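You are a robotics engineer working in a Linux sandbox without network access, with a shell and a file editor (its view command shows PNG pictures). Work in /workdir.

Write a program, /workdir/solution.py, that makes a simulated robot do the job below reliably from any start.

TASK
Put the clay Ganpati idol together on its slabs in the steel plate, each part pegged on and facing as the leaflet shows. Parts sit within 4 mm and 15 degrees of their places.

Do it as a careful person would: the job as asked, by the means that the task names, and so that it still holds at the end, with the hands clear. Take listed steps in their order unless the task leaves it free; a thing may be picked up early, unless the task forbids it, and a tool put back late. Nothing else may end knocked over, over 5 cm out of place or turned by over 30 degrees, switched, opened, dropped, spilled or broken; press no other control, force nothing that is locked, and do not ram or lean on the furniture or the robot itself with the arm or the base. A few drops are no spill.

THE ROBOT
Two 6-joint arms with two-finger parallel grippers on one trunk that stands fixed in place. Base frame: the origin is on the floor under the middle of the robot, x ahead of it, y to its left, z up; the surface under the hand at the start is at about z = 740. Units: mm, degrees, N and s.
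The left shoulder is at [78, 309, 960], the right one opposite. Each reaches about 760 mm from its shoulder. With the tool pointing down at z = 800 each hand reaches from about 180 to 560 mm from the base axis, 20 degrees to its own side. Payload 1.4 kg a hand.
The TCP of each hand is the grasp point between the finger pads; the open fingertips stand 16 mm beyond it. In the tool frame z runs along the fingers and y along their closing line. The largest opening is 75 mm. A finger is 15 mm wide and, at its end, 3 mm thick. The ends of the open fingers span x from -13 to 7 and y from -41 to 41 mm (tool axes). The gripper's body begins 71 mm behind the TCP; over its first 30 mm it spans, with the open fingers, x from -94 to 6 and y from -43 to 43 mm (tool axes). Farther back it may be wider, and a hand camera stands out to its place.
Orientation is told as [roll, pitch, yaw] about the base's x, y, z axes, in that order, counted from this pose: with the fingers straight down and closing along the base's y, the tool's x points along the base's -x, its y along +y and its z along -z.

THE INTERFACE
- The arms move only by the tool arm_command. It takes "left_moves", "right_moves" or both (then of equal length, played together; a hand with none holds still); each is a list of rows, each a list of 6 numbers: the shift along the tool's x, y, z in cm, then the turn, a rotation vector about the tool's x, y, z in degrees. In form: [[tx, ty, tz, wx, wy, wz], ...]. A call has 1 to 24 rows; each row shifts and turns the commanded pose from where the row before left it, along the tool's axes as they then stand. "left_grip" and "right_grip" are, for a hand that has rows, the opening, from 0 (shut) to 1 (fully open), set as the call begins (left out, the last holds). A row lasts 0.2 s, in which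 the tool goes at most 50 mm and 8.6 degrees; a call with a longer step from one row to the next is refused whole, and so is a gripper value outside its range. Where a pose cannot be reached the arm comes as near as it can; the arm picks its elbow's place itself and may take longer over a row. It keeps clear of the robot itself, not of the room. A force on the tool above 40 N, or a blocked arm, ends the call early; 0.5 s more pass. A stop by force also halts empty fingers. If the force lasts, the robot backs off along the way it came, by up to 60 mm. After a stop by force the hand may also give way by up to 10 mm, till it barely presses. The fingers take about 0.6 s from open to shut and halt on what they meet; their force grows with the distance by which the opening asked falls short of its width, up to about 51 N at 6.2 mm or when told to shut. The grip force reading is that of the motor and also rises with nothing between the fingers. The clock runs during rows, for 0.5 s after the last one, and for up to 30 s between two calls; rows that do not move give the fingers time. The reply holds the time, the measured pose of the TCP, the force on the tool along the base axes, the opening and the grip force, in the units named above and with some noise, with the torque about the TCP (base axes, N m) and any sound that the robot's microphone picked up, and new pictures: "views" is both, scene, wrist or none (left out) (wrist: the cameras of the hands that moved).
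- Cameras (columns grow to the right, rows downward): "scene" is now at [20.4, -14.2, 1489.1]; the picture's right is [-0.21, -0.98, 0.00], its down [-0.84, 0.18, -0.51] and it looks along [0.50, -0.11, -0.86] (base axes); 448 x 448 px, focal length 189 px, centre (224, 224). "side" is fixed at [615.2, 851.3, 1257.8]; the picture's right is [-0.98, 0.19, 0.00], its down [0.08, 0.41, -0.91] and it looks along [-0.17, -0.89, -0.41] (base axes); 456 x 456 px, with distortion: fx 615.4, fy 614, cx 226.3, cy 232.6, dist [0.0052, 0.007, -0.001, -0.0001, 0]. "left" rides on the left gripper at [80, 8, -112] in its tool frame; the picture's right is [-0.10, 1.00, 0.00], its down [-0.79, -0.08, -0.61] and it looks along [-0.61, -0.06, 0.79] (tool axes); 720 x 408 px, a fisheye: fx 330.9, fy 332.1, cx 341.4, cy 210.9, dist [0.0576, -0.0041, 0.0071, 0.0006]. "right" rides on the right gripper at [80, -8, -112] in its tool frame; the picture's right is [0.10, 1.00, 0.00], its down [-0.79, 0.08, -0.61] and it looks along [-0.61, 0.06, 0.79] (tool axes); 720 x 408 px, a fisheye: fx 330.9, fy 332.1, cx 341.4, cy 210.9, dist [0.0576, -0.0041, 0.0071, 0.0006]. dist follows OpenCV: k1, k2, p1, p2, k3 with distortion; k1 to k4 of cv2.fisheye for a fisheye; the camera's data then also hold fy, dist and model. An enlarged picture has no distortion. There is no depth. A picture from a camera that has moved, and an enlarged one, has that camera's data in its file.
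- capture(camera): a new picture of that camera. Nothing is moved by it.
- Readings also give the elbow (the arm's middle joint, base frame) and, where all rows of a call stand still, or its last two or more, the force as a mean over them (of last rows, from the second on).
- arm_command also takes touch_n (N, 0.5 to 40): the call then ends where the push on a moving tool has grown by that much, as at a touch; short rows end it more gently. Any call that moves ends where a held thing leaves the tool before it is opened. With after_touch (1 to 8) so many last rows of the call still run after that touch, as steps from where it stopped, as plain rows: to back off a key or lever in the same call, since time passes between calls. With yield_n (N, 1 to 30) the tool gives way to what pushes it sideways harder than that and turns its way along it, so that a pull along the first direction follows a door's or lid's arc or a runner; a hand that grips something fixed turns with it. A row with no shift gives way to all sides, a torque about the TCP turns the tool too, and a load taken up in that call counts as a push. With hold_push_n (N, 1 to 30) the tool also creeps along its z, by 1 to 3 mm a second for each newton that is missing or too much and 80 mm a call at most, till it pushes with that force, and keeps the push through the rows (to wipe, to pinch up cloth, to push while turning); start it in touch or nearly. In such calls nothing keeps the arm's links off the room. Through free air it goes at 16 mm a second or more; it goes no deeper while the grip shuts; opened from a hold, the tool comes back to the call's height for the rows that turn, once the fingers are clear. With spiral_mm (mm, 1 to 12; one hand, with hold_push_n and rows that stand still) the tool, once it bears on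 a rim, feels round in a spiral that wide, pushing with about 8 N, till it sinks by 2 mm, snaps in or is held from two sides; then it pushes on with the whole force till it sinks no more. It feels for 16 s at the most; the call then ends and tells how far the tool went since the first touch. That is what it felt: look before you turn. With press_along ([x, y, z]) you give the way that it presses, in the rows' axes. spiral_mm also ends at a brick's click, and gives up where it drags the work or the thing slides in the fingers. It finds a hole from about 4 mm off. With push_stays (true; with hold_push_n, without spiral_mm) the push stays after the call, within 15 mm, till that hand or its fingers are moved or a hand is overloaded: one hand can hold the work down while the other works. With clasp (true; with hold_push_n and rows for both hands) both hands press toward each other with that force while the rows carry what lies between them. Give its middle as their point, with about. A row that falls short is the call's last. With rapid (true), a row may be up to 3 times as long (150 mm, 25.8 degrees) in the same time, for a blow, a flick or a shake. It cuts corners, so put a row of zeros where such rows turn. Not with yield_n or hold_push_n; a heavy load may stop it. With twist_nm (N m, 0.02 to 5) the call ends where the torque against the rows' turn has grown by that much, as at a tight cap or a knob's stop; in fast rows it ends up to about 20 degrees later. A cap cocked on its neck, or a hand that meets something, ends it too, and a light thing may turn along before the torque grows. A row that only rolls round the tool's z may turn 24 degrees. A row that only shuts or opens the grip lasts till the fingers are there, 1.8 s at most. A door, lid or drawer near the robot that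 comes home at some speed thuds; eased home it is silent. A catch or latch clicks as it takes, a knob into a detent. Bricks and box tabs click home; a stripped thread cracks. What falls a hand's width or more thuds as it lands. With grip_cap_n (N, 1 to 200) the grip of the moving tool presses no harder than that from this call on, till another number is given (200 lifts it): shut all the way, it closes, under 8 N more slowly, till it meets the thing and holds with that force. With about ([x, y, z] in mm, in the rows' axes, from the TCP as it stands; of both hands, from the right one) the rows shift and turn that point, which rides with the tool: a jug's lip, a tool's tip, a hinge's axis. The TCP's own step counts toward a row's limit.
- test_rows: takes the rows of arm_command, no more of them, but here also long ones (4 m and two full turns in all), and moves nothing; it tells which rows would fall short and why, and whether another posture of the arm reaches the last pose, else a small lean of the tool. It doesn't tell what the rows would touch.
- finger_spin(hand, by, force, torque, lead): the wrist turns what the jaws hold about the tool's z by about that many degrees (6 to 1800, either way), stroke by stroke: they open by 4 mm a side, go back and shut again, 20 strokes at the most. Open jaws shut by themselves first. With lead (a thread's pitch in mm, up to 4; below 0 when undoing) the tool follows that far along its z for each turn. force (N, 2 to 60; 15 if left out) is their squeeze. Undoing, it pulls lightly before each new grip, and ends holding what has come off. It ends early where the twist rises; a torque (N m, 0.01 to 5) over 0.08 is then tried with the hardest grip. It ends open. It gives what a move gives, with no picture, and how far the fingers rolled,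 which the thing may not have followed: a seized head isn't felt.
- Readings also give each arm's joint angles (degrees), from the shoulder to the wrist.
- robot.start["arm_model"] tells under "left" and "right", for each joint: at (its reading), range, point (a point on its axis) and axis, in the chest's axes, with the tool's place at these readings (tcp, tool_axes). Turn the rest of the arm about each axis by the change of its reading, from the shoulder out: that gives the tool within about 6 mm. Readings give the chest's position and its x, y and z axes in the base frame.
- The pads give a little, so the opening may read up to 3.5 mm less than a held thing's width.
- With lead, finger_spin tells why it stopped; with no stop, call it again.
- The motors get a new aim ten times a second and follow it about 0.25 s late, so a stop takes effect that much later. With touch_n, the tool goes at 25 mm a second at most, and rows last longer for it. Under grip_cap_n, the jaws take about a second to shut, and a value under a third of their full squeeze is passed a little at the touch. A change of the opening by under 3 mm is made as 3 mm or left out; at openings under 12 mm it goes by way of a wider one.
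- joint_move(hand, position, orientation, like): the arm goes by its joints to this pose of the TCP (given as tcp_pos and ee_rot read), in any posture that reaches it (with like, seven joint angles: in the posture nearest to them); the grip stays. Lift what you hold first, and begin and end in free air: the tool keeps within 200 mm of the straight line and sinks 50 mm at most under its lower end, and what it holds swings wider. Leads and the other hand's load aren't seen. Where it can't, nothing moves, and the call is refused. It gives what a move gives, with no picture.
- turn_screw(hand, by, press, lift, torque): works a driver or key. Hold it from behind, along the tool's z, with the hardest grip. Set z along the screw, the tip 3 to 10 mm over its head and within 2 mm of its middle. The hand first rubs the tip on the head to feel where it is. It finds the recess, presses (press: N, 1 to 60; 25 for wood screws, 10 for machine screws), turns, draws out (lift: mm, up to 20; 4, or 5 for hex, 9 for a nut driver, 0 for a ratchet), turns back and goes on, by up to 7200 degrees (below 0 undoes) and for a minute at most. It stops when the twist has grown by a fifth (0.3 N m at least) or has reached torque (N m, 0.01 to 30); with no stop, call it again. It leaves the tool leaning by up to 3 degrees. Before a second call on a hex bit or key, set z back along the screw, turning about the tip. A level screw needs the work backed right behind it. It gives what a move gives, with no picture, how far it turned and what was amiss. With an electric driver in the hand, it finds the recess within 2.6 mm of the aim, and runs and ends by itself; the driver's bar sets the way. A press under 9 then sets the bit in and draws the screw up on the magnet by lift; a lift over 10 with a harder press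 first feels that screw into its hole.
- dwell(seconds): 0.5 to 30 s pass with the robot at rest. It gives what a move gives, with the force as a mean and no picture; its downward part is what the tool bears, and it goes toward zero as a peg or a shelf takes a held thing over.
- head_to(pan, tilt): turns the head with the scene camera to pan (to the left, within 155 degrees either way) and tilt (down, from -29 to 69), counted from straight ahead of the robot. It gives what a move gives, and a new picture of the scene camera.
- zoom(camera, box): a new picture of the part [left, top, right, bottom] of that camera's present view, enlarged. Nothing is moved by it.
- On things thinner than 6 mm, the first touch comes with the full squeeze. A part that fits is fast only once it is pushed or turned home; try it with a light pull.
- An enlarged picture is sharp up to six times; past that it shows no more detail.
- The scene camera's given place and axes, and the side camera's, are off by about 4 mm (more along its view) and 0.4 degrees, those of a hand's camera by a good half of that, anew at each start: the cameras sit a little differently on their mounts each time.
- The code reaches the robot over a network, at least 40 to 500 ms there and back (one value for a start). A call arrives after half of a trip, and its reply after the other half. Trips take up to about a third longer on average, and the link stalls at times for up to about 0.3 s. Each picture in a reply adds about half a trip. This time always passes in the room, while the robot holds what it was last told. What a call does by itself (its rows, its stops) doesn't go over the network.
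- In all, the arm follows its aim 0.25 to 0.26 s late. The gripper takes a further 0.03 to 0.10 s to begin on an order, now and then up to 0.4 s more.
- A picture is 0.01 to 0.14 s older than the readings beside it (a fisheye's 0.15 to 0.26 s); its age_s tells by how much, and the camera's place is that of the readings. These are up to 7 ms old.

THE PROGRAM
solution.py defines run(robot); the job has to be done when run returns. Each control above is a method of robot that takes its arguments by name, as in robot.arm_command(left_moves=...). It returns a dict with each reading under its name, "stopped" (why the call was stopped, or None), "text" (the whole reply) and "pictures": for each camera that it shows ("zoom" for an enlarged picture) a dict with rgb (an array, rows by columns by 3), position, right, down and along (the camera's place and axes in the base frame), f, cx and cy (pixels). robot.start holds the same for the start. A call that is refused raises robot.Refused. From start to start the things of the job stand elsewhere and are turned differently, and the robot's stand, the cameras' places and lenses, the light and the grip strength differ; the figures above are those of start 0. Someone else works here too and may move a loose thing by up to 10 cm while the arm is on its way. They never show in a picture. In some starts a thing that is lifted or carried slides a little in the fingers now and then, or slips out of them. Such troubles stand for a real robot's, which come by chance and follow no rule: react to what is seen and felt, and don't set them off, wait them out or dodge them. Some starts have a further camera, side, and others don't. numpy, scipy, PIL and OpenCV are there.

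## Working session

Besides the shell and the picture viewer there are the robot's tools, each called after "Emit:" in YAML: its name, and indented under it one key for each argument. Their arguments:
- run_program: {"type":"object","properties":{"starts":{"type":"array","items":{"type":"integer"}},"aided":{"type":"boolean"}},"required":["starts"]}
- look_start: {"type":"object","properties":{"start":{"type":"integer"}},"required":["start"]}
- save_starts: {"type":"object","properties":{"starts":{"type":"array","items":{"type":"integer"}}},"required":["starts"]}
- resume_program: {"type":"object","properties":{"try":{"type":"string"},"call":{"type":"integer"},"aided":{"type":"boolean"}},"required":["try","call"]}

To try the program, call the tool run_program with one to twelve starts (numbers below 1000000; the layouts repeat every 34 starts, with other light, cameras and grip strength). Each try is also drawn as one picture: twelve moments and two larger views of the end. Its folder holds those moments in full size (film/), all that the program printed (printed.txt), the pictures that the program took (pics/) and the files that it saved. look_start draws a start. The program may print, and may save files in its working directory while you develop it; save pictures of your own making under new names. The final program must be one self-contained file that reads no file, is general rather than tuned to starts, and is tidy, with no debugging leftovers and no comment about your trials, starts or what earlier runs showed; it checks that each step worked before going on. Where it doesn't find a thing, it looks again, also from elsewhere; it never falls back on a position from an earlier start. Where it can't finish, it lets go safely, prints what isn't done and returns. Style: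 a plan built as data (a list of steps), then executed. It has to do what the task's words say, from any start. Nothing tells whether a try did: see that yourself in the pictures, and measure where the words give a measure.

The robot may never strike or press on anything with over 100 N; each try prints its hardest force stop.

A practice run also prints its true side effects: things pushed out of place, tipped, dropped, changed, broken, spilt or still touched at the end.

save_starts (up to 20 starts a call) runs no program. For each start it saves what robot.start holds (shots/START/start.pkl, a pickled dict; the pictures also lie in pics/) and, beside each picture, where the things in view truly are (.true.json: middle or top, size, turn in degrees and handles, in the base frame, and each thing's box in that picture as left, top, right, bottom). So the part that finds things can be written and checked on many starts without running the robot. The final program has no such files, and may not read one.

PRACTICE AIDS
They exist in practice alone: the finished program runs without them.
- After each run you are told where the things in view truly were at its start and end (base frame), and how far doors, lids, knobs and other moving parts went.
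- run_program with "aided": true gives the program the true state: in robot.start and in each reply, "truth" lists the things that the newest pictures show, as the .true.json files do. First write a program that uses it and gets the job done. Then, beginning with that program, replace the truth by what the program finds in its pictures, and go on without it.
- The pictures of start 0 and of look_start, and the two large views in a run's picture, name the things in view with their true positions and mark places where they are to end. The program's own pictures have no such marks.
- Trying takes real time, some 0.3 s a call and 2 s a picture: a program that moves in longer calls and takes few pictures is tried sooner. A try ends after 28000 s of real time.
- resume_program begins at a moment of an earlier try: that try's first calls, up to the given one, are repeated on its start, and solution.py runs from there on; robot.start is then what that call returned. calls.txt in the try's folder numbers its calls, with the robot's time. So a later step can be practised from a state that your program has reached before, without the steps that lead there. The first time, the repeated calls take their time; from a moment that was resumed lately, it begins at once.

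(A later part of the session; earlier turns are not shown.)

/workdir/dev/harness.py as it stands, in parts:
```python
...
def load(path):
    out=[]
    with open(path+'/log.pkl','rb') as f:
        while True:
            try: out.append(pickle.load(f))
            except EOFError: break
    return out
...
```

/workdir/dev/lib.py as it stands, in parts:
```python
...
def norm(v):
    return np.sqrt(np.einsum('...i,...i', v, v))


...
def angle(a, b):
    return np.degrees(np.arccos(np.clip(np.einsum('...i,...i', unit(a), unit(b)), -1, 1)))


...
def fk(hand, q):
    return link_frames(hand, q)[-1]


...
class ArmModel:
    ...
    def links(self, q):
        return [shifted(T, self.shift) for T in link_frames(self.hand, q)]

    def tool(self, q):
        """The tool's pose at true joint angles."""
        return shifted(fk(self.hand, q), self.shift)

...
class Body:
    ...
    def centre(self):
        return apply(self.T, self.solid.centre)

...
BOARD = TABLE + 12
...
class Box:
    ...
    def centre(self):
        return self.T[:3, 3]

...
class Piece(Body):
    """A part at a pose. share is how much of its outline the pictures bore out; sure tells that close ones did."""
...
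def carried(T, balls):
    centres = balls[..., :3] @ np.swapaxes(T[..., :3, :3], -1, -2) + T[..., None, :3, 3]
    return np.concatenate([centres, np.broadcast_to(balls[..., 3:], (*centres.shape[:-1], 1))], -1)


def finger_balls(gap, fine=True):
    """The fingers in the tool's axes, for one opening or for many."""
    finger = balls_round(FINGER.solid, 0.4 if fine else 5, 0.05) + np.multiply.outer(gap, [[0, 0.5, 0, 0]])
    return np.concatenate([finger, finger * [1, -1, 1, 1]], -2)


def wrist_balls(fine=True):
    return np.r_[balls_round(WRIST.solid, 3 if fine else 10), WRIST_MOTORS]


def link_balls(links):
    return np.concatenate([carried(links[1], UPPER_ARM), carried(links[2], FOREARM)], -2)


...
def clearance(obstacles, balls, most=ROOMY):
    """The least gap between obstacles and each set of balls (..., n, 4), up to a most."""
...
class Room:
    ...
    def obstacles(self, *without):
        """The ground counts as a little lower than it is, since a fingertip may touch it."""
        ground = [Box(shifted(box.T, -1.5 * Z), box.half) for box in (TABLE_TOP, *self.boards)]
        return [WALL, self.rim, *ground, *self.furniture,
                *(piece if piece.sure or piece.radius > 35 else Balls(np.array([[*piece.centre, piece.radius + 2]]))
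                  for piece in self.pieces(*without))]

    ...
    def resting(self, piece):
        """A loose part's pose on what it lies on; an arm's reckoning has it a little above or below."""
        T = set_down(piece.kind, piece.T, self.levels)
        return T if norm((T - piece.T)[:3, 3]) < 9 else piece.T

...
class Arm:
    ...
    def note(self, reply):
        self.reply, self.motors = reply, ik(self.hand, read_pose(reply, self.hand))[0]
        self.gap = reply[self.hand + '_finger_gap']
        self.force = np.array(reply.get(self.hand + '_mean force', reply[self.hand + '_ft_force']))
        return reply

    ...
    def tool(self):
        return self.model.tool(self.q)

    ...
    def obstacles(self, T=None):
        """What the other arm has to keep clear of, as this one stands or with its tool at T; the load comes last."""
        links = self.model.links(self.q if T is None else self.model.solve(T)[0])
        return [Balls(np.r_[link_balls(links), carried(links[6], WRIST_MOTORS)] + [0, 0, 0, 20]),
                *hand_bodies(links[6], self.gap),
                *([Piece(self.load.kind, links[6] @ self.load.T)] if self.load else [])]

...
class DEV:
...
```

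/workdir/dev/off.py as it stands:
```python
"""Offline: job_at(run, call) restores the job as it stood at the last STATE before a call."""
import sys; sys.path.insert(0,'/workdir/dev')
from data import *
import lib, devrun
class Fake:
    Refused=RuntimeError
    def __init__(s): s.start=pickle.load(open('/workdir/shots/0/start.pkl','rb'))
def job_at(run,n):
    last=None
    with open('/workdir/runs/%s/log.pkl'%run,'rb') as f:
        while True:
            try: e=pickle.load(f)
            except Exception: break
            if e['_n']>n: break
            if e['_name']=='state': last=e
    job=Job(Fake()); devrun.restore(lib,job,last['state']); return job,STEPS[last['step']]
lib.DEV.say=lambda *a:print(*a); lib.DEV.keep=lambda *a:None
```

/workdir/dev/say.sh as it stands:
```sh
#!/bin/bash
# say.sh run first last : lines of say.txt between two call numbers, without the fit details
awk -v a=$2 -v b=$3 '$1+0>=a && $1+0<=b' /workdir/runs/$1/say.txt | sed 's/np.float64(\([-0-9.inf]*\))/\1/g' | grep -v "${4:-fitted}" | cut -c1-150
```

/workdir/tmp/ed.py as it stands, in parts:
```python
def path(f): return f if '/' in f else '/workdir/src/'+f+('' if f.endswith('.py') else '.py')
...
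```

View /workdir/tmp/a.png

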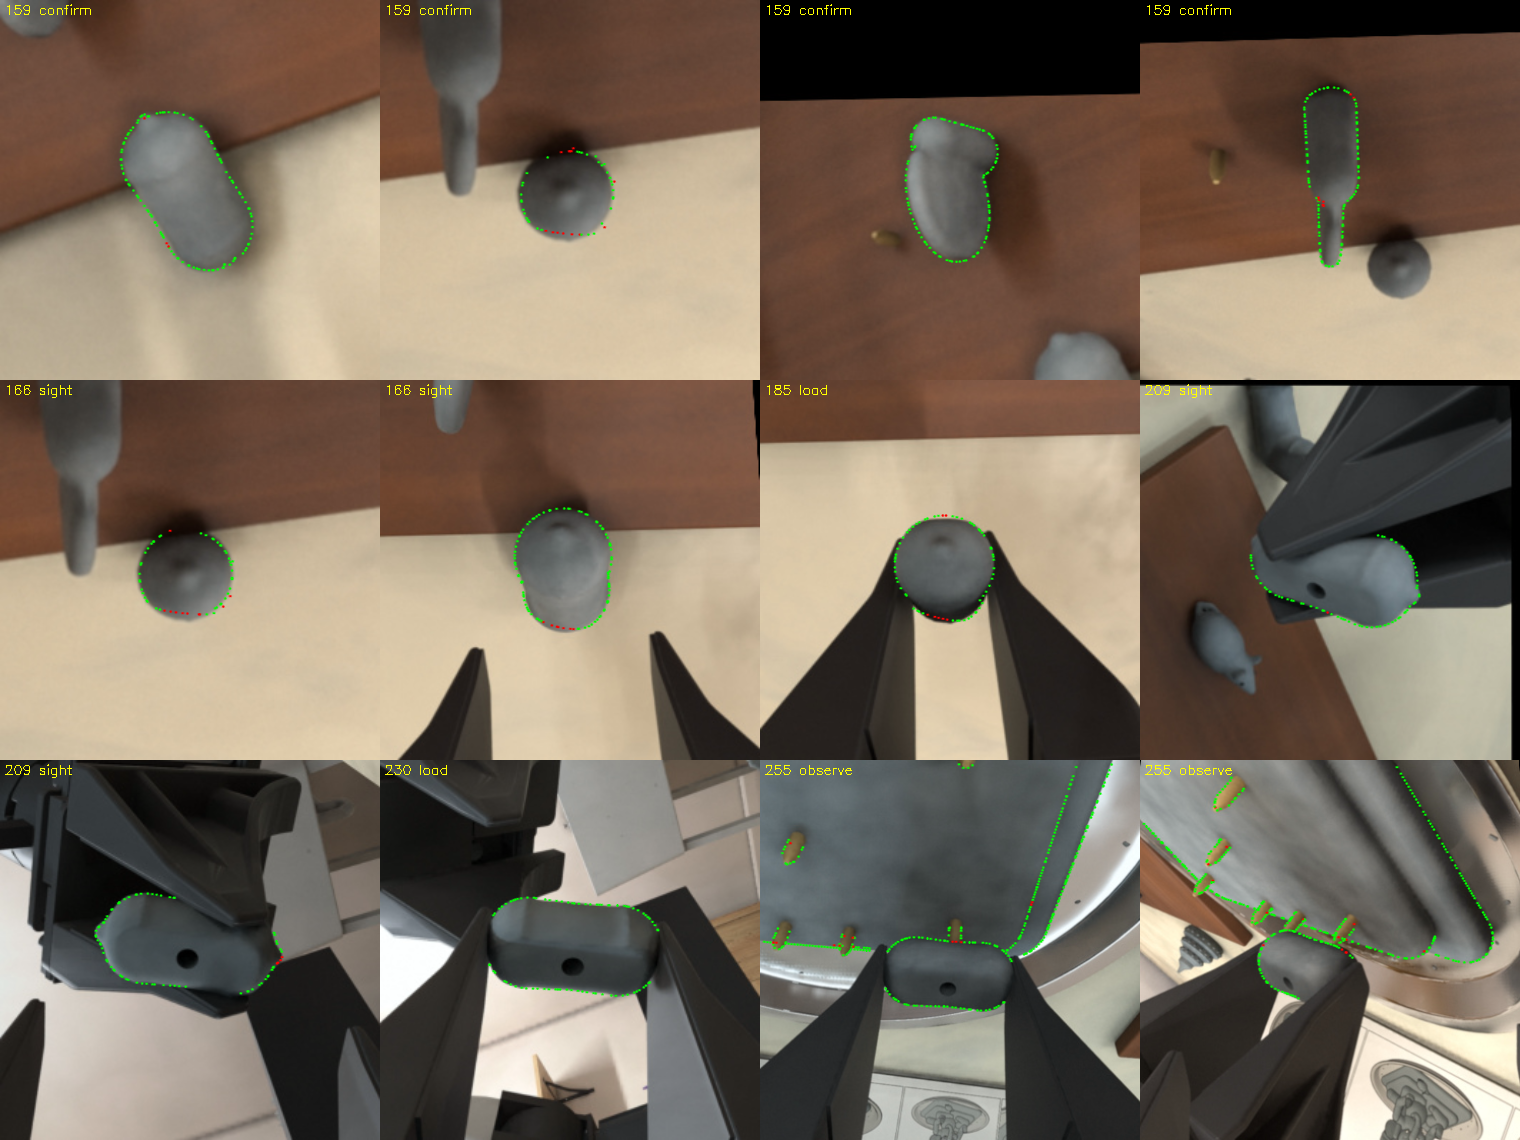

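```bash
cd /workdir; cat src/60_arm.py; grep -n "STATE\|TROUBLE" runs/025_start57/say.txt | awk '{print $1,$2,$3,$4,$5}' | tail -42 | tr '\n' ';'
```

```text
# ======================================================================== driving one arm

STILL = [0.0] * 6
FRICTION = np.array([0.19, 0.4, 0.26, 0.22, 0.25, 0.25])
SOFTNESS = np.array([0.46, 0.46, 0.4, 4.6, 4.0, 4.0])
CLAY_DENSITY = 1.8e-6
PARKED = np.array([100, -10, 105, 75, 0, 0.0])


def stations_along(poses, mm):
    """Poses, a row apart, that lead through the given ones at so many mm a row, easing in and out."""
    poses = np.array(poses)
    steps = inv(poses[:-1]) @ poses[1:]
    way = np.cumsum(np.r_[0, np.maximum(norm(steps[:, :3, 3]) / mm, norm(rotvec(steps[:, :3, :3])) / min(7.8, mm / 4))])
    for count in itertools.count(1):
        speeds = np.minimum(0.4 * np.minimum(np.arange(count) + 1, count - np.arange(count)), 1)
        if speeds.sum() >= way[-1]:
            places = np.interp(np.cumsum(speeds[:-1]) / speeds.sum() * way[-1], way, np.arange(len(poses)))
            return [*(between(poses[int(at)], poses[int(at) + 1], at % 1) for at in places), poses[-1]]


def rows_to(aim, stations):
    """The rows that lead from an aim through stations, rounded as the robot takes them, and the aim they end at."""
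    rows = []
    for station in stations:
        step = inv(aim) @ station
        rows.append(np.round(np.r_[step[:3, 3] / 10, rotvec(step[:3, :3])], 2))
        aim = aim @ pose(turn(rows[-1][3:]), 10 * rows[-1][:3])
    return [row.tolist() for row in rows], aim


class Arm:
    """One arm, moved in true joint angles and true poses.

    aim is the pose that its motors were last told, load the piece that it holds, told in the tool's axes."""

    def __init__(self, robot, hand):
        self.robot, self.hand = robot, hand
        self.lens = View.of(robot.start['pictures'][hand])
        self.aim, self.aim_known = read_pose(robot.start, hand), False
        self.model = ArmModel(hand, inv(self.aim) @ self.lens.T)
        self.other, self.load, self.barred = None, None, np.zeros((0, 6))
        self.note(robot.start)

    def note(self, reply):
        self.reply, self.motors = reply, ik(self.hand, read_pose(reply, self.hand))[0]
        self.gap = reply[self.hand + '_finger_gap']
        self.force = np.array(reply.get(self.hand + '_mean force', reply[self.hand + '_ft_force']))
        return reply

    @property
    def lag(self):
        return ik(self.hand, self.aim)[0] - self.motors

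    @property
    def posture(self):
        return self.motors + sag(self.hand, self.motors) + backlash(self.lag)

    @property
    def q(self):
        return self.posture + self.model.zeros

    @property
    def tool(self):
        return self.model.tool(self.q)

    @property
    def held(self):
        return Piece(self.load.kind, self.tool @ self.load.T)

    def solve(self, T):
        """True joint angles for tool poses, and their margin from the limits and from postures that were refused."""
        q, margin = self.model.solve(T)
        return q, np.minimum(margin, norm(q[..., None, :] - self.barred).min(-1, initial=100) - 8)

    def leeway(self, q, gap, obstacles, fine=True, load=None):
        """How far the fingers and a load keep from obstacles; gaps count the less the farther up the arm they lie."""
        links, fingers = self.model.links(q), finger_balls(gap, fine)
        if load:
            fingers = np.r_[fingers, carried(load.T, balls_round(load.solid, load.radius / 40 if fine else 6))]
        return np.min([clearance(obstacles, carried(links[6], fingers), ROOMY),
                       clearance(obstacles, carried(links[6], wrist_balls(fine)), 2 * ROOMY + 5) / 2 - 2.2,
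                       clearance(obstacles, link_balls(links), 3 * ROOMY + 6) / 3 - 2], 0)

    def allowed(self, q):
        """Whether the hand keeps off the robot's body and its own upper arm."""
        links = self.model.links(q)
        hand = carried(links[6], np.r_[finger_balls(60, False), wrist_balls(False)])
        upper_arm = limb(apply(inv(links[1]), hand[..., :3]), (0, 0, 0, 38), (0, 0, 264, 38))
        return (np.minimum(robot_body(hand[..., :3]), upper_arm) > hand[..., 3]).all(-1)

    def obstacles(self, T=None):
        """What the other arm has to keep clear of, as this one stands or with its tool at T; the load comes last."""
        links = self.model.links(self.q if T is None else self.model.solve(T)[0])
        return [Balls(np.r_[link_balls(links), carried(links[6], WRIST_MOTORS)] + [0, 0, 0, 20]),
                *hand_bodies(links[6], self.gap),
                *([Piece(self.load.kind, links[6] @ self.load.T)] if self.load else [])]

    def call(self, rows, grip=None, **options):
        if grip is not None:
            options[self.hand + '_grip'] = float(np.clip(grip / 75, 0, 1))
        return self.note(self.robot.arm_command(**{self.hand + '_moves': rows}, **options))

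    def wait(self, rows=3, **options):
        return self.call([STILL] * rows, **options)

    def recover_aim(self):
        """After a stop the robot keeps an aim of its own; telling it the pose that it has makes the aim known."""
        if not self.aim_known:
            reply = self.wait(1)
            try:
                self.note(self.robot.joint_move(hand=self.hand, position=reply[self.hand + '_tcp_pos'],
                                                orientation=reply[self.hand + '_ee_rot']))
            except self.robot.Refused:
                return
            self.aim, self.aim_known = read_pose(reply, self.hand), True

    def send(self, aims, mm=40, test=False):
        """Leads the motors' aim through the poses; a stop on the way is a trouble."""
        stations = stations_along([self.aim, *aims], mm)
        for first in range(0, len(stations), 24):
            rows, aim = rows_to(self.aim, stations[first:first + 24])
            if test:
                self.test(rows, stations[first:first + 24])
            reply = self.call(rows)
            if reply['stopped'] or 'out of reach' in reply['text']:
                self.aim, self.aim_known = fk(self.hand, self.motors), False
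                if reply['stopped']:
                    self.wait(6, grip=0 if self.load else None)
                    raise Upset(f'the {self.hand} arm {reply["stopped"]}')
                raise OutOfReach(f'the {self.hand} arm fell short')
            self.aim = aim

    def test(self, rows, stations):
        """Raises OutOfReach, and bars that posture from now on, if one of the rows would fall short."""
        text = self.robot.test_rows(**{self.hand + '_moves': rows})['text']
        if 'every row is in reach' not in text:
            number = re.search(r'row (\d+)', text)
            motors = ik(self.hand, stations[min(int(number[1]), len(rows)) - 1 if number else -1])[0]
            self.barred = np.r_[self.barred, [motors + sag(self.hand, motors) + self.model.zeros]]
            raise OutOfReach(f'the {self.hand} arm cannot go that way')

    def aim_for(self, q, lead=0.0):
        """The aim that brings the arm to true joint angles, although its soft joints give way to a load."""
        motors = self.model.motors(q) + lead
        if self.load:
            weight = 6, apply(self.load.T, self.load.solid.centroid), CLAY_DENSITY * self.load.solid.volume
            motors -= SOFTNESS * gravity(self.hand, motors, [weight])
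        return fk(self.hand, np.clip(motors, LIMITS[:, 0] + 0.4, LIMITS[:, 1] - 0.4))

    def follow(self, path, mm):
        """Goes through true joint angles (n, 6)."""
        self.send(self.aim_for(np.asarray(path)), mm, test=True)

    def steer(self, T, mm=14, since=None, bias=0.0):
        """A straight step to a true pose. The aim leads each joint that is to move by what its friction takes.

        It stops short of a stretched elbow, with which the arm would be unsteady."""
        q = self.model.solve(T)[0]
        lead = FRICTION * np.tanh(3 * (q - (self.q if since is None else since)) / FRICTION)
        aim = self.aim_for(q, lead + bias)
        while ik(self.hand, aim)[0][2] < STRETCHED + 2:
            aim = shifted(aim, 0.3 * unit(SHOULDER[self.hand] - backed(aim, 166)[:3, 3]))
        self.send([aim], mm)

    def creep(self, goal, way, step, within=np.inf, guided=0.0, give=3.5, point=0 * Z, feel=()):
        """Goes along a line to a goal in short steps, till it trails by give; tells how far short of it the tool is.

        A point of the tool gets within so many mm of its line before the goal, or before a last stretch on which
        something guides it. Held up at the mouth of that stretch, it tries the sideways shifts in feel."""
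        def on_line(short):
            return shifted(goal, -short * way)

        told, bias, waits, feel = (goal - self.tool)[:3, 3] @ way, np.zeros(6), 0, list(feel)
        for count in range(70):
            off = apply(goal, point) - apply(self.tool, point)
            left, aside = off @ way, norm(np.cross(off, way))
            keep('creep', left, aside, left - told, self.force)  # dev
            free = left > guided - 3.5 or not guided
            linger = free and left < guided + 1 and aside > within and waits < 6
            if left - told > give:
                if free and feel:
                    self.steer(shifted(on_line(told), feel.pop(0)), 1.5, None, bias)
                    continue
                self.steer(shifted(self.tool, 0.5 * way), 2, self.model.solve(shifted(self.tool, 0.5 * way))[0])
                break
            if left < 0.7 and not linger:
                break
            if count and free:
                bias += 0.2 * (self.model.solve(on_line(left))[0] - self.q)
            since = None if free else self.model.solve(on_line(told))[0]
            waits += linger
            told -= 0 if linger else min(step, left - guided if left > guided + 1 else left)
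            self.steer(on_line(told), max(step / 2, 1), since, bias)
        return left

    def settle(self):
        """Waits till the arm is at rest."""
        for _ in range(4):
            before = self.tool
            self.wait(2)
            if norm((self.tool - before)[:3, 3]) < 0.6:
                break

    def look(self, centre, radius, scale=None):
        """An enlarged picture of a ball round a point, at so many pixels a mm if that is given."""
        view = enlarge(self.robot, self.hand, self.lens.at(self.tool @ self.model.mount), centre, radius)
        self.motors = ik(self.hand, view.T @ inv(self.model.nominal_mount))[0]
        view = view.at(self.tool @ self.model.mount)
        view.hand = self.hand
        view.hidden_by = hand_bodies(self.tool, self.gap)[1:] + hand_bodies(self.other.tool, self.other.gap)
        return view.facing(centre, radius, scale) if scale else view


def enlarge(robot, camera, lens, centre, radius):
    height, width = lens.rgb.shape[:2]
    uv = lens.project(centre)
    half = int(np.clip(radius * lens.scale(centre), width / 12, height / 2))
    left, top = (int(np.clip(middle - half, 0, size - 2 * half)) for middle, size in zip(uv, (width, height)))
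    return View.of(robot.zoom(camera=camera, box=[left, top, left + 2 * half, top + 2 * half])['pictures']['zoom'])
406:1937 t2642 STATE modak cpu;411:1969 t2692 STATE modak cpu;421:2008 t2765 STATE modak cpu;429:2051 t2824 TROUBLE modak it;430:2053 t2826 STATE modak cpu;441:2131 t2928 STATE modak cpu;446:2155 t2964 STATE modak cpu;457:2205 t3043 STATE modak cpu;462:2228 t3079 STATE modak cpu;473:2285 t3169 STATE modak cpu;478:2307 t3203 STATE modak cpu;487:2356 t3291 TROUBLE modak the;488:2358 t3292 STATE modak cpu;497:2406 t3378 TROUBLE modak the;498:2408 t3379 STATE modak cpu;507:2458 t3468 TROUBLE modak the;508:2460 t3469 STATE modak cpu;517:2508 t3553 TROUBLE modak the;518:2510 t3555 STATE halo cpu;525:2538 t3598 TROUBLE halo the;526:2540 t3599 STATE halo cpu;535:2581 t3662 STATE halo cpu;539:2609 t3704 STATE halo cpu;546:2655 t3771 STATE halo cpu;565:2770 t3923 STATE modak cpu;574:2815 t4002 TROUBLE modak the;575:2817 t4004 STATE modak cpu;583:2857 t4074 TROUBLE modak the;584:2859 t4075 STATE modak cpu;593:2906 t4151 TROUBLE modak the;594:2908 t4152 STATE modak cpu;603:2957 t4235 TROUBLE modak the;604:2959 t4236 STATE modak cpu;615:3014 t4332 STATE modak cpu;620:3038 t4366 STATE modak cpu;629:3090 t4454 TROUBLE modak the;630:3092 t4455 STATE modak cpu;639:3142 t4542 TROUBLE modak the;642:3165 t4572 STATE modak cpu;650:3214 t4639 STATE modak cpu;655:3238 t4679 STATE modak cpu;664:3290 t4755 STATE modak cpu;
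```

```bash
cd /workdir; bash dev/say.sh 025_start57 1937 2410 'way True|direct|detours' | cut -c1-150; python dev/show.py 025_start57 c 2330 2356;
```

```text
1937 t2642 load 14 0.54 [-1.9 -2.1  1. ] [ 3.4 -2.2  0. ] 18.9
1937 t2642 STATE modak cpu 287
1937 t2642 onward [(34.2, 'rest'), (9.5, 'rest'), (9.7, 'rest')]
1941 t2650 way True
1953 t2665 load 14 0.68 [-0.  -0.8  0.6] [ 1.2 -0.8  1.4] 18.7
1963 t2683 put down 1.29
1969 t2692 STATE modak cpu 289
1981 t2710 seen modak True 1.0 [-12.5   0.3  -2.9]
1981 t2710 direct []
1981 t2710 detours left 54 [(39.7, 'rest'), (29.1, 'pass')]
1981 t2710 detours right 42 [(39.8, 'rest')]
1981 t2710 PICK modak left 20 19
1986 t2737 sighted 1.0 [ 0.3  0.6 -0.2] [ 0.9  0.3 -0. ]
1991 t2742 sighted 1.0 [-0.3 -0.8 -0.2] [0.6 0.  0.4]
2002 t2758 gripped 19.9 18.5 16.7 [-0.7  0.8  1.9]
2008 t2765 load 1 1.0 [ 1.6 -0.4  0.8] [-0.  -3.  -1.3] 18.5
2008 t2765 STATE modak cpu 310
2008 t2765 onward [(36.4, 'rest'), (14.4, 'pass')]
2008 t2765 way True
2016 t2774 load 1 1.0 [-0.3  0.1 -0.5] [-0.8 -1.7 -0.4] 18.5
2025 t2784 sighted 0.95 [0.7 3.5 3.5] [ 0.9  1.  -0.3]
2030 t2793 sighted 0.45 [ 1.1  1.3 -0.9] [ 0.4  0.5 -0.1]
2037 t2800 sighted 0.45 [-1.   0.   0.1] [ 0.3  0.3 -0.1]
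2043 t2813 gripped 19.1 22.7 16.0 [ 0.9  0.4 -3.2]
2051 t2824 TROUBLE modak it has slipped out of the fingers
2053 t2826 STATE modak cpu 312
2070 t2846 seen modak False 0.0 [0. 0. 0.]
2102 t2874 seen modak False 0.82 [-0.  -0.4 -5.2]
2102 t2874 direct []
2102 t2874 detours left 24 [(43.9, 'rest')]
2102 t2874 detours right 14 [(45.3, 'rest')]
2102 t2874 PICK modak left 20 9
2107 t2897 sighted 0.91 [ 0.  -0.1  0.1] [ 0.1 -0.1  0.3]
2113 t2904 sighted 0.89 [ 0.  -0.3  0. ] [ 0.2 -0.2  0.5]
2125 t2920 gripped 19.8 18.7 16.3 [ 0.1 -1.   1.2]
2131 t2928 load 1 1.0 [-0.2  1.2  0.5] [-1.2 -1.5  1.9] 18.7
2131 t2928 STATE modak cpu 333
2131 t2928 onward [(38.5, 'rest')]
2131 t2928 way True
2137 t2935 load 1 1.0 [-1.6 -0.7 -0.6] [ 1.2 -0.6  0.2] 18.7
2148 t2953 put down 0.19
2155 t2964 STATE modak cpu 333
2170 t2984 seen modak True 0.99 [0.8 3.4 1.9]
2170 t2984 direct []
2170 t2984 detours left 44 [(43.4, 'rest')]
2170 t2984 detours right 33 [(43.4, 'rest')]
2170 t2984 PICK modak left 20 2
2180 t3012 sighted 0.99 [ 0.4 -3.5  0.2] [-0.2 -0.5 -0.7]
2187 t3020 sighted 1.0 [ 0.8 -0.1 -0.4] [ 0.3 -0.4  0.2]
2193 t3026 sighted 1.0 [ 0.1  0.7 -0.4] [ 0.3 -0.4  0.2]
2199 t3036 gripped 19.5 18.3 16.9 [-0.8  0.1 -2. ]
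2205 t3043 load 1 1.0 [-1.3  0.9 -0.2] [-0.5  2.4 -0.7] 18.3
2205 t3043 STATE modak cpu 346
2205 t3043 onward [(40.5, 'rest')]
2205 t3043 way True
2211 t3051 load 1 0.82 [-2.4 -0.1 -0.3] [ 0.2 -0.8 -0.1] 18.3
2222 t3069 put down 1.54
2228 t3079 STATE modak cpu 347
2242 t3098 seen modak True 0.99 [2.9 5.  2.1]
2242 t3098 direct []
2242 t3098 detours left 35 [(45.8, 'rest'), (41.6, 'pass')]
2242 t3098 detours right 40 [(46.6, 'rest')]
2242 t3098 PICK modak left 21 14
2252 t3128 sighted 1.0 [ 0.5 -1.8 -0. ] [ 0.2  0.1 -0.2]
2260 t3137 sighted 0.99 [ 0.1 -1.   0.3] [ 0.1  0.1 -0. ]
2266 t3144 sighted 0.98 [-0.3 -0.3  0.2] [0.1 0.1 0.1]
2279 t3162 gripped 20.7 19.5 17.1 [-0.1 -2.5 -2.2]
2285 t3169 load 1 0.91 [-2.   1.3  0.4] [-2.9 -0.8  0.6] 19.5
2285 t3169 STATE modak cpu 363
2285 t3169 onward [(42.7, 'rest')]
2285 t3169 way True
2291 t3177 load 1 0.97 [-1.5 -0.6  0.1] [-1.1  0.7  1.3] 19.5
2301 t3194 put down 2.66
2307 t3203 STATE modak cpu 364
2321 t3222 seen modak True 0.91 [ 7.1 -0.2  1.9]
2321 t3222 direct []
2321 t3222 detours left 17 [(48.6, 'rest'), (33.2, 'pass')]
2321 t3222 detours right 27 [(48.7, 'rest'), (35.3, 'pass')]
2321 t3222 PICK modak left 20 19
2331 t3255 sighted 0.83 [ 0.5 -3.7 -0.8] [-0.3  0.7 -0.3]
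2338 t3266 sighted 1.0 [-0.4 -0.5 -0. ] [ 0.   0.5 -0.7]
2345 t3274 sighted 1.0 [ 0.3  0.7 -0.1] [-0.1  0.7 -0.7]
2356 t3291 TROUBLE modak the fingers met something on their way
2358 t3292 STATE modak cpu 382
2373 t3314 seen modak True 0.79 [ 0.4  2.5 -1.2]
2373 t3314 direct []
2373 t3314 detours left 11 [(54.1, 'rest'), (36.2, 'pass')]
2373 t3314 detours right 26 [(51.3, 'rest'), (37.5, 'pass')]
2373 t3314 PICK modak left 21 22
2383 t3344 sighted 0.68 [-1.6 -4.2 -0.5] [ 0.2 -0.3  0. ]
2390 t3355 sighted 1.0 [1.9 0.8 1. ] [ 0. -0.  0.]
2395 t3360 sighted 1.0 [0.1 0.1 0.1] [-0.2 -0.1  0.4]
2406 t3378 TROUBLE modak the fingers met something on their way
2408 t3379 STATE modak cpu 398
2338 34.5 1.1400784060723788 0.0 [ 0.3 -0.1  0.1]
2339 22.3 0.6948146866572812 -1.3 [-0.5  0.6  0.1]
2340 12.9 2.2913135950329457 0.4 [0.4 0.7 0.2]
2341 1.4 0.49894299042734575 -0.1 [ 0.8 -0.5  0.2]
2342 -0.1 1.8123905296618879 -0.2 [ 0.9 -1.5 -0.2]
2345 17.6 1.6019581775819507 0.0 [-0.1 -0.3  0.3]
2346 12.3 2.0289677619734507 -0.3 [-1.5  0.3 -0.2]
2347 9.4 1.200338297988629 1.8 [-1.4  1.1  0.8]
2348 9.0 0.7457172092126483 6.4 [-1.9  2.   4.9]
2349 8.6 0.7868972855543548 11.0 [-2.3  5.   9.4]
2350 14.0 1.981180466676445e-14 0.0 [ 1.1 -1.   1. ]
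2351 10.9 0.9802827394210447 0.4 [-0.4 -0.8 -0.7]
2352 7.7 1.2072554175555916 0.7 [ 0.7 -1.1 -0.8]
2353 4.3 1.4037470013520423 0.8 [ 1.  -0.2 -0.3]
2354 0.8 0.22478620515130532 0.8 [ 0.5 -0.2  0.4]
2355 -1.0 1.0392314830434521 -0.1 [ 1.2 -0.9  0.1]
```

```bash
cd /workdir; bash dev/say.sh 025_start57 1880 1937 'way True' | cut -c1-150; python dev/show.py 025_start57 1937 1981 2008 2037 2102 2170 2321 2345; grep -n -A4 "^def modak" src/42_shapes.py
```

```text
1883 t2562 lowered -0.36
1887 t2564 fitted idol [ 0.1 -0.2  0.1 -0.1  0.5 -0.2] cam [-0.1  0.6  0.5] ('load', array([-0.4, -0.8,  0.1, -0.4,  0.1,  0.4]))
1887 t2564 shares 0.82 0.87 [-0.3  0.8]
1897 t2576 fitted idol [-0.1  0.2  0.2 -0.2 -0.4  0.1] cam [-0.8  0.3  0.8] ('crown', array([-0.9,  0.3,  0.8, -0.1, -0.1, -0.3]))
1897 t2576 shares 0.89 0.9 [0.8 0.8]
1897 t2576 STATE modak cpu 274
1908 t2590 seen modak False 0.94 [-4.1 -6.9 -5.1]
1908 t2590 direct []
1908 t2590 detours left 0 []
1908 t2590 detours right 51 [(39.2, 'rest'), (15.0, 'rest'), (15.1, 'rest'), (20.5, 'pass')]
1908 t2590 PICK modak right 22 33
1914 t2611 sighted 1.0 [-0.4  0.4 -0.8] [-0.8 -0.1  0.3]
1919 t2617 sighted 0.99 [-0.1  0.4  0.3] [-0.3 -0.  -0.1]
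1930 t2633 gripped 21.8 18.9 16.5 [ 1.7 -3.4  3.9]
1937 t2642 load 14 0.54 [-1.9 -2.1  1. ] [ 3.4 -2.2  0. ] 18.9
1937 t2642 STATE modak cpu 287
1937 t2642 onward [(34.2, 'rest'), (9.5, 'rest'), (9.7, 'rest')]
83:def modak(p):
84-    return lathe(p, (13 / 2, -11), (9.5, -7.8), (9.6, -1.7), (6.2, 4.4), (1.2, 10.8))
85-
86-
87-def mouse(p):
```

View /workdir/tmp/a.png

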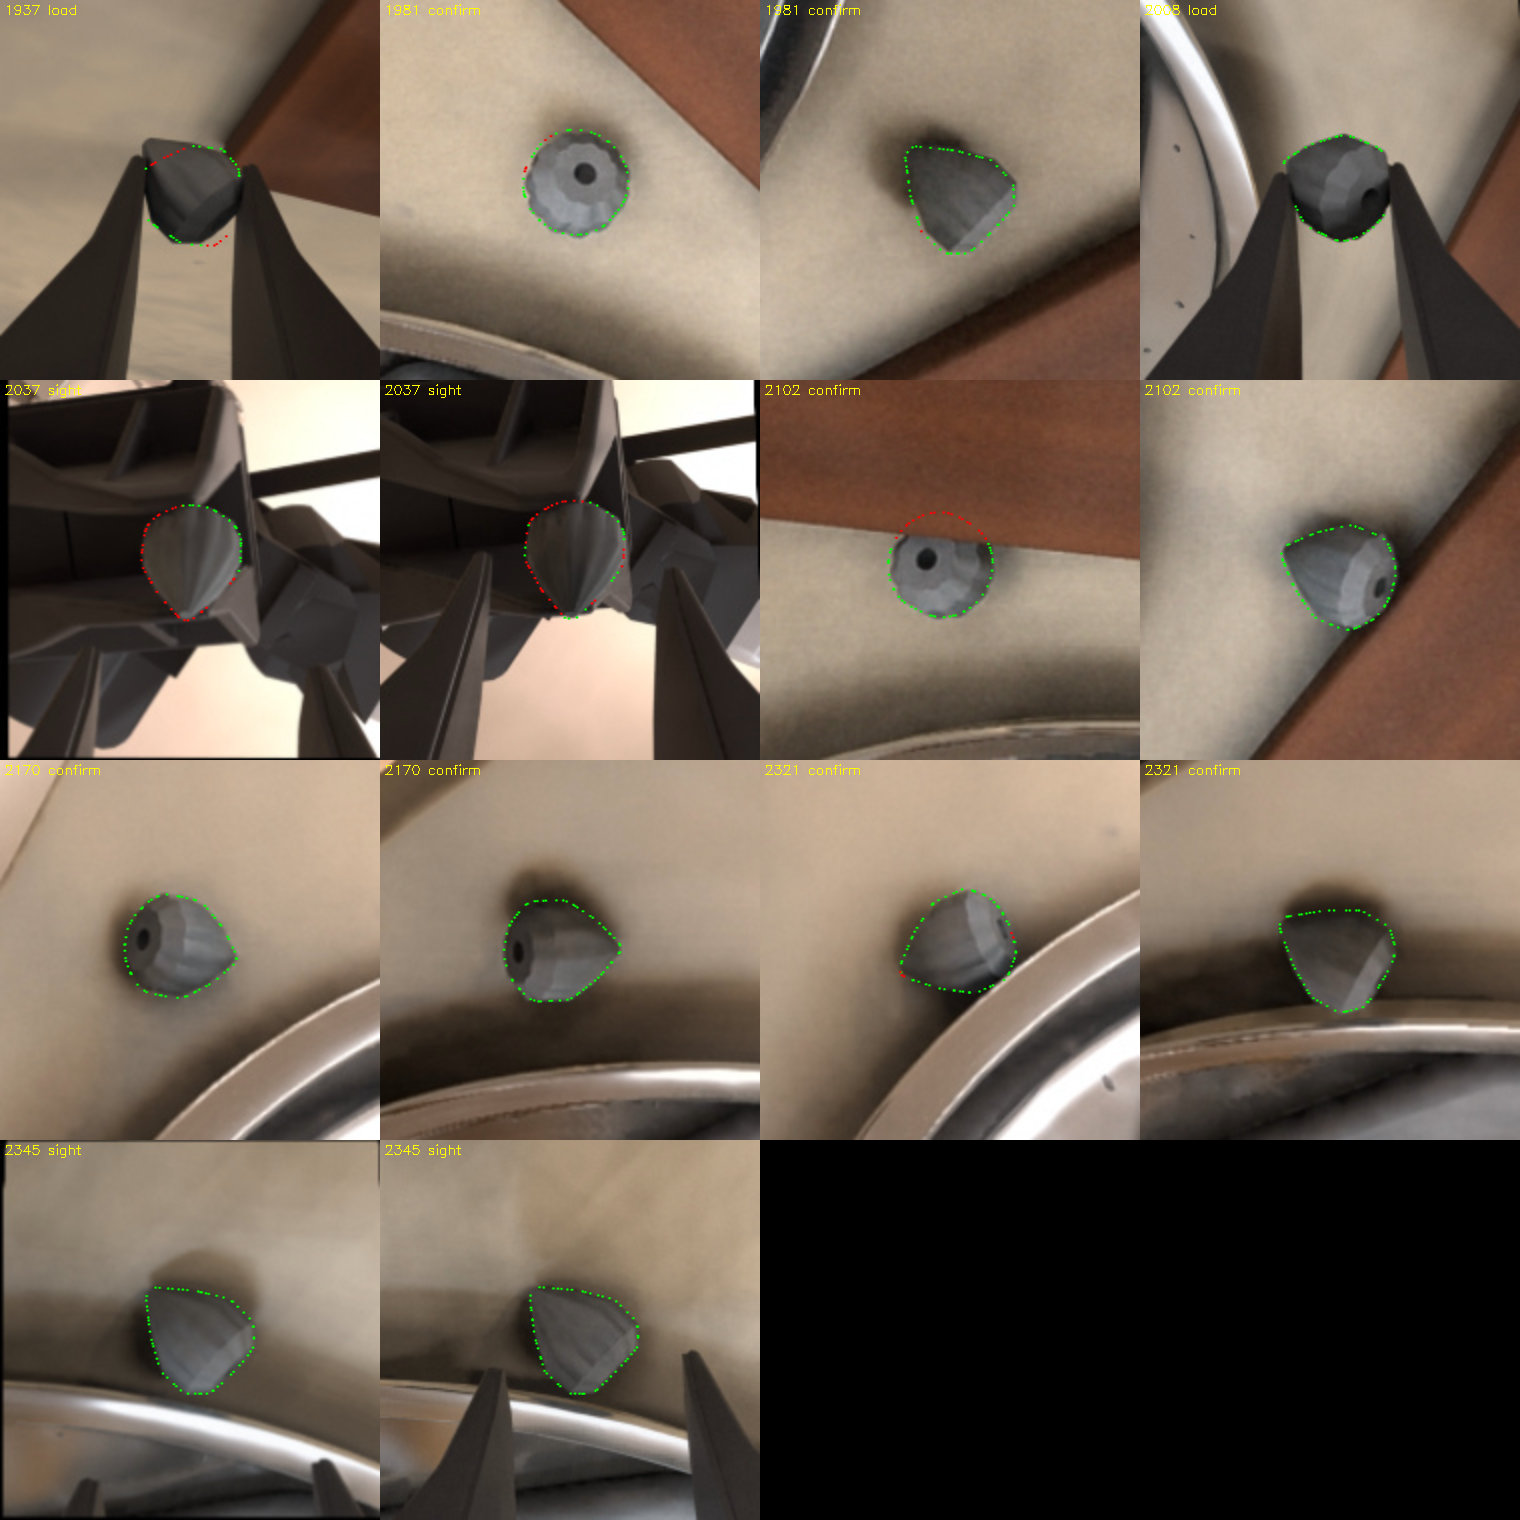

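```bash
cd /workdir; cat > dev/met.py <<'E'
"""python dev/met.py run...: for each 'fingers met something', what the hand was nearest to."""
import sys; sys.path.insert(0,'/workdir/dev')
from off import *
lib.DEV.say=lambda *a:None
def name(o,room):
    if isinstance(o,Piece): return o.kind.shape.__name__
    if isinstance(o,Balls): return 'rim' if len(o.balls)==90 else 'ball'
    return 'table' if o.half[1]>1400 else 'board' if abs(o.centre[2]+100-BOARD+1.5)<.1 else 'box%d'%o.half[0]
def stops(run,pat='fingers met'):
    S=[l.split() for l in open(f'/workdir/runs/{run}/say.txt')]; E=load('/workdir/runs/'+run)
    for l in S:
        if pat not in ' '.join(l): continue
        n=int(l[0]); job,st=job_at(run,n-1); pk=[x for x in S if len(x)>2 and x[2] in('PICK','onward') and int(x[0])<=n][-1]
        C=[e for e in E if e['_name']=='creep' and int(pk[0])<e['_n']<=n]; c=max(C,key=lambda e:e['v'][2])
        calls=[e for e in E if e['_name']=='arm_command' and e['_n']<=c['_n']]; r=calls[-1]; hand='left' if 'left_moves' in r['_args'] else 'right'
        arm=job.rig.arms[hand=='right']; arm.note(r); arm.aim=fk(hand,arm.motors)
        sg=[e for e in E if e['_name']=='sight' and e['_n']<=c['_n']][-1]; k,T=sg['shots'][-1]['things']['p']; p=Piece(getattr(lib,k),T); room=job.room
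        room.loose=[o for o in room.loose if not(o.kind is p.kind and norm(o.centre-p.centre)<40)]
        yield n,c,pk,arm,p,room,job
if __name__=='__main__':
  for run in sys.argv[1:]:
    for n,c,pk,arm,p,room,job in stops(run):
        q=arm.q; links=arm.model.links(q); out=[]
        for part,balls in (('f',carried(links[6],finger_balls(arm.gap))),('w',carried(links[6],wrist_balls())),('l',link_balls(links))):
            g=sorted((float(clearance([o],balls,40)),name(o,room)+'*'*(o is p)) for o in [p,*room.obstacles()]); out+=[f'{part}:{nm} {d:.1f}' for d,nm in g[:3] if d<(5 if part=='f' else 14)]
        print(run[-2:],n,*pk[2:6][:4*(pk[2]=='PICK')],'left %.1f'%c['v'][0],'F',c['v'][3],'p',p.centre.round(),'dz %.1f'%(p.T-room.resting(p))[2,3],'tilt %.0f'%angle(arm.tool[:3,2],-Z),'|',*out)
E
python dev/met.py 025_start{54,56,57,59,60}
```

```text
54 658 PICK mouse left 17 left 3.9 F [-2.7  2.1  6.3] p [502. 307. 746.] dz -5.7 tilt 32 | f:ball 0.2 f:board 1.5 f:table 1.7
56 1573 PICK ear left 44 left 4.6 F [-0.3 -0.5 11.1] p [319. 358. 739.] dz -6.9 tilt 1 | f:table -1.6 f:ear* 4.0
56 1608 PICK ear left 42 left 4.2 F [-5.9 -3.2 18.4] p [319. 358. 739.] dz -6.3 tilt 20 | f:table -0.1
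56 1642 PICK ear left 41 left 3.9 F [ 0.  -0.8  7.8] p [318. 357. 739.] dz -6.7 tilt 8 | f:table -1.3
57 2356 PICK modak left 20 left 8.6 F [-2.3  5.   9.4] p [298. -16. 749.] dz 1.0 tilt 18 |
57 2406 PICK modak left 21 left 6.1 F [-5.6  3.5 10.2] p [299. -17. 748.] dz 0.3 tilt 22 |
57 2458 PICK modak left 20 left 8.1 F [-1.5  3.2  7.9] p [298. -17. 749.] dz 0.9 tilt 16 |
57 2508 PICK modak left 21 left 5.4 F [-3.3  4.6 10.1] p [298. -17. 749.] dz 0.8 tilt 19 |
57 2538 PICK halo right 19 left 34.8 F [-4.3 -1.4  0.6] p [ 595. -446.  832.] dz 0.4 tilt 73 | f:halo* 2.0
57 2815 PICK modak left 20 left 9.5 F [-1.9  1.9  7.5] p [297. -17. 749.] dz 0.6 tilt 10 |
57 2857 PICK modak right 21 left 2.4 F [-0.3 -1.9  5.3] p [299. -14. 747.] dz -0.6 tilt 11 |
57 2906 PICK modak left 23 left 9.2 F [-1.8  1.7  6.5] p [299. -16. 748.] dz 0.4 tilt 11 |
57 2957 PICK modak left 19 left 5.5 F [-5.   8.  12.8] p [298. -16. 749.] dz 1.1 tilt 28 |
57 3090 PICK modak left 22 left 10.8 F [-1.  -1.8  5.5] p [291. -12. 749.] dz 1.3 tilt 13 |
57 3142 PICK modak left 20 left 4.9 F [-2.4  3.4  8.4] p [292. -13. 749.] dz 0.7 tilt 12 | f:modak* 3.6
59 1525 PICK ear left 43 left 40.5 F [-0.1 -0.4  1.1] p [390. 222. 741.] dz -4.6 tilt 20 |
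59 1547 PICK ear left 44 left 45.2 F [ 0.4  0.9 -0.1] p [390. 222. 741.] dz -4.1 tilt 1 |
59 1571 PICK ear left 42 left 41.9 F [-1.8  0.3  0.4] p [390. 222. 741.] dz -4.4 tilt 13 |
59 1637 PICK ear left 36 left 39.8 F [-1.  -0.3  0.9] p [390. 223. 742.] dz -3.8 tilt 16 |
59 1842 PICK modak left 21 left 47.4 F [ 0.2 -0.2 -0.1] p [342.  26. 759.] dz -0.6 tilt 3 |
59 1860 PICK modak left 19 left 48.4 F [-0.8  0.5  0.7] p [343.  25. 758.] dz -2.4 tilt 4 |
59 1958 PICK modak left 21 left 44.9 F [-0.4  0.9 -0.3] p [402.  22. 758.] dz -1.7 tilt 23 |
59 1980 PICK modak left 20 left 42.5 F [-0.1  0.   0.3] p [402.  21. 757.] dz -2.2 tilt 22 |
59 2000 PICK modak left 19 left 57.0 F [-1.2  1.1 -0.3] p [401.  20. 757.] dz -2.2 tilt 4 |
59 2018 PICK modak left 19 left 41.1 F [ 1.2 -1.1 -0.4] p [402.  20. 757.] dz -2.6 tilt 14 |
59 2179 PICK ear left 41 left 46.8 F [ 0.4 -0.2  0.5] p [390. 223. 742.] dz -4.0 tilt 5 |
59 2203 PICK ear left 43 left 44.5 F [0.5 0.9 0.2] p [390. 223. 742.] dz -3.5 tilt 14 |
59 2222 PICK ear left 43 left 48.1 F [ 0.5 -0.2  0.1] p [389. 223. 742.] dz -2.9 tilt 15 |
59 2245 PICK ear left 43 left 43.6 F [-0.2  0.1 -0.2] p [390. 223. 741.] dz -4.2 tilt 16 |
59 2263 PICK ear left 43 left 43.4 F [1.3 0.4 0.5] p [390. 223. 742.] dz -3.1 tilt 4 |
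60 1304 PICK ear left 43 left 4.2 F [-3.8  2.9 13.1] p [371. 305. 748.] dz -5.0 tilt 15 | f:table 0.2 f:ear* 3.2 f:board 3.3
60 1339 PICK ear left 43 left 6.8 F [-0.6  3.9  6.7] p [371. 304. 749.] dz -4.5 tilt 28 | f:table 1.5
60 1375 PICK ear left 43 left 4.2 F [-4.4  2.2 13.3] p [371. 304. 749.] dz -4.9 tilt 15 | f:table 0.3 f:ear* 3.5 f:board 3.7
60 1410 PICK ear left 43 left 5.2 F [-3.2  2.  14. ] p [371. 305. 749.] dz -4.7 tilt 18 | f:table 0.4 f:ear* 3.8
60 1444 PICK ear left 43 left 3.8 F [-8.7 -2.9 20.3] p [371. 306. 749.] dz -4.2 tilt 28 | f:table 1.1 f:ear* 4.7 f:board 4.8
60 1483 PICK ear left 43 left 5.8 F [1.  5.9 7.4] p [371. 304. 750.] dz -4.5 tilt 33 | f:table 1.9
60 1519 PICK ear left 43 left 6.2 F [-1.1  3.8  5.1] p [371. 304. 749.] dz -4.8 tilt 28 | f:table 1.4 f:ear* 4.9 f:board 4.9
```

```bash
cd /workdir; bash dev/say.sh 025_start59 1400 1550 'way True|direct|detours|fitted' | cut -c1-150; python dev/show.py 025_start59 c 1500 1526;  python dev/show.py 025_start59 c 1825 1843
```

```text
1426 t2388 fitted idol [-0.2 -0.4 -0.1 -1.6  0.1 -0.3] cam [-0.9  0.  -0.6] [-1.1 -2.1 -0.6] [-0.6 -2.6 -0.4] ('right ear', array([-2.2,  0.3, -0.4, -
1426 t2388 AUDIT right ear 0.87 [2.9 6.1];
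1426 t2388 STATE left ear cpu 198
1436 t2404 seen ear True 0.94 [-0.7 -1.5 -0.6]
1436 t2404 direct []
1436 t2404 detours left 4 [(41.4, 'rest'), (17.5, 'pass')]
1436 t2404 detours right 0 []
1436 t2404 PICK ear left 42 14
1443 t2421 sighted 0.98 [ 0.5  0.6 -0.7] [ 0.1 -0.   0.2]
1449 t2430 sighted 0.99 [ 0.  -0.8 -0.5] [ 0.1 -0.1  0.1]
1456 t2443 tips -1.82
1457 t2446 STOPPED stopped in row 1 (left hand): the held thing left the tool; the commanded pose is now the measured one
1458 t2447 gripped 42.4 0.0 0.0 [ 4.  -0.8 15.3]
1463 t2458 TROUBLE left ear the fingers did not close on it as they should
1465 t2460 STATE left ear cpu 206
1476 t2473 seen ear True 0.98 [-5.6  5.3  0.1]
1476 t2473 direct []
1476 t2473 detours left 12 [(43.9, 'rest'), (16.9, 'pass')]
1476 t2473 detours right 2 [(46.3, 'rest'), (41.8, 'pass')]
1476 t2473 PICK ear left 42 14
1484 t2493 sighted 0.98 [ 0.4  0.1 -0. ] [ 0.   0.4 -0.5]
1490 t2501 sighted 0.99 [0.3 0.7 0. ] [ 0.   0.5 -0.2]
1497 t2514 tips -0.07
1502 t2527 STOPPED stopped in row 3 (left hand): the held thing left the tool; the commanded pose is now the measured one
1503 t2528 gripped 42.4 0.0 30.7 [ 8.2 -5.2 14.9]
1506 t2535 TROUBLE left ear the fingers did not close on it as they should
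1508 t2537 STATE left ear cpu 213
1517 t2548 seen ear True 0.98 [-3.   2.4  0. ]
1517 t2548 direct []
1517 t2548 detours left 16 [(44.3, 'rest'), (18.6, 'pass')]
1517 t2548 detours right 4 [(48.2, 'rest'), (35.0, 'pass')]
1517 t2548 PICK ear left 43 19
1523 t2570 sighted 0.99 [ 0.2 -0.  -0.2] [-0.1  0.1  0. ]
1525 t2575 TROUBLE left ear the fingers met something on their way
1527 t2577 STATE left ear cpu 226
1539 t2592 seen ear True 0.97 [-0.4  0.2  0.2]
1539 t2592 direct []
1539 t2592 detours left 31 [(46.2, 'rest'), (22.9, 'pass')]
1539 t2592 detours right 5 [(50.0, 'rest'), (89.8, 'pass')]
1539 t2592 PICK ear left 44 1
1545 t2612 sighted 0.99 [ 0.1 -0.2  0.3] [-0.  -0.   0.1]
1547 t2617 TROUBLE left ear the fingers met something on their way
1549 t2619 STATE left ear cpu 237
1500 1.1 1.8894712436098422 4.7 [0.1 0.6 0. ]
1504 14.0 2.2849026408943137e-14 0.0 [-0.2 -0.1  0.1]
1505 -1.0 8.092736675240209 -11.5 [-0.2  0.5  0. ]
1523 42.9 11.003618447673759 0.0 [0.3 0.3 0.1]
1524 40.5 8.986781015429294 8.6 [-0.1 -0.4  1.1]
1525 -4.4 6.680392853069423e-15 0.0 [-0.1 -0.5 -0.7]
1840 48.5 8.287831718411267 0.0 [-0.  -0.2  0.1]
1841 47.4 4.233260548170517 9.9 [ 0.2 -0.2 -0.1]
1842 -8.2 1.976099525054569e-14 0.0 [-1.1  0.8 -0.8]
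```

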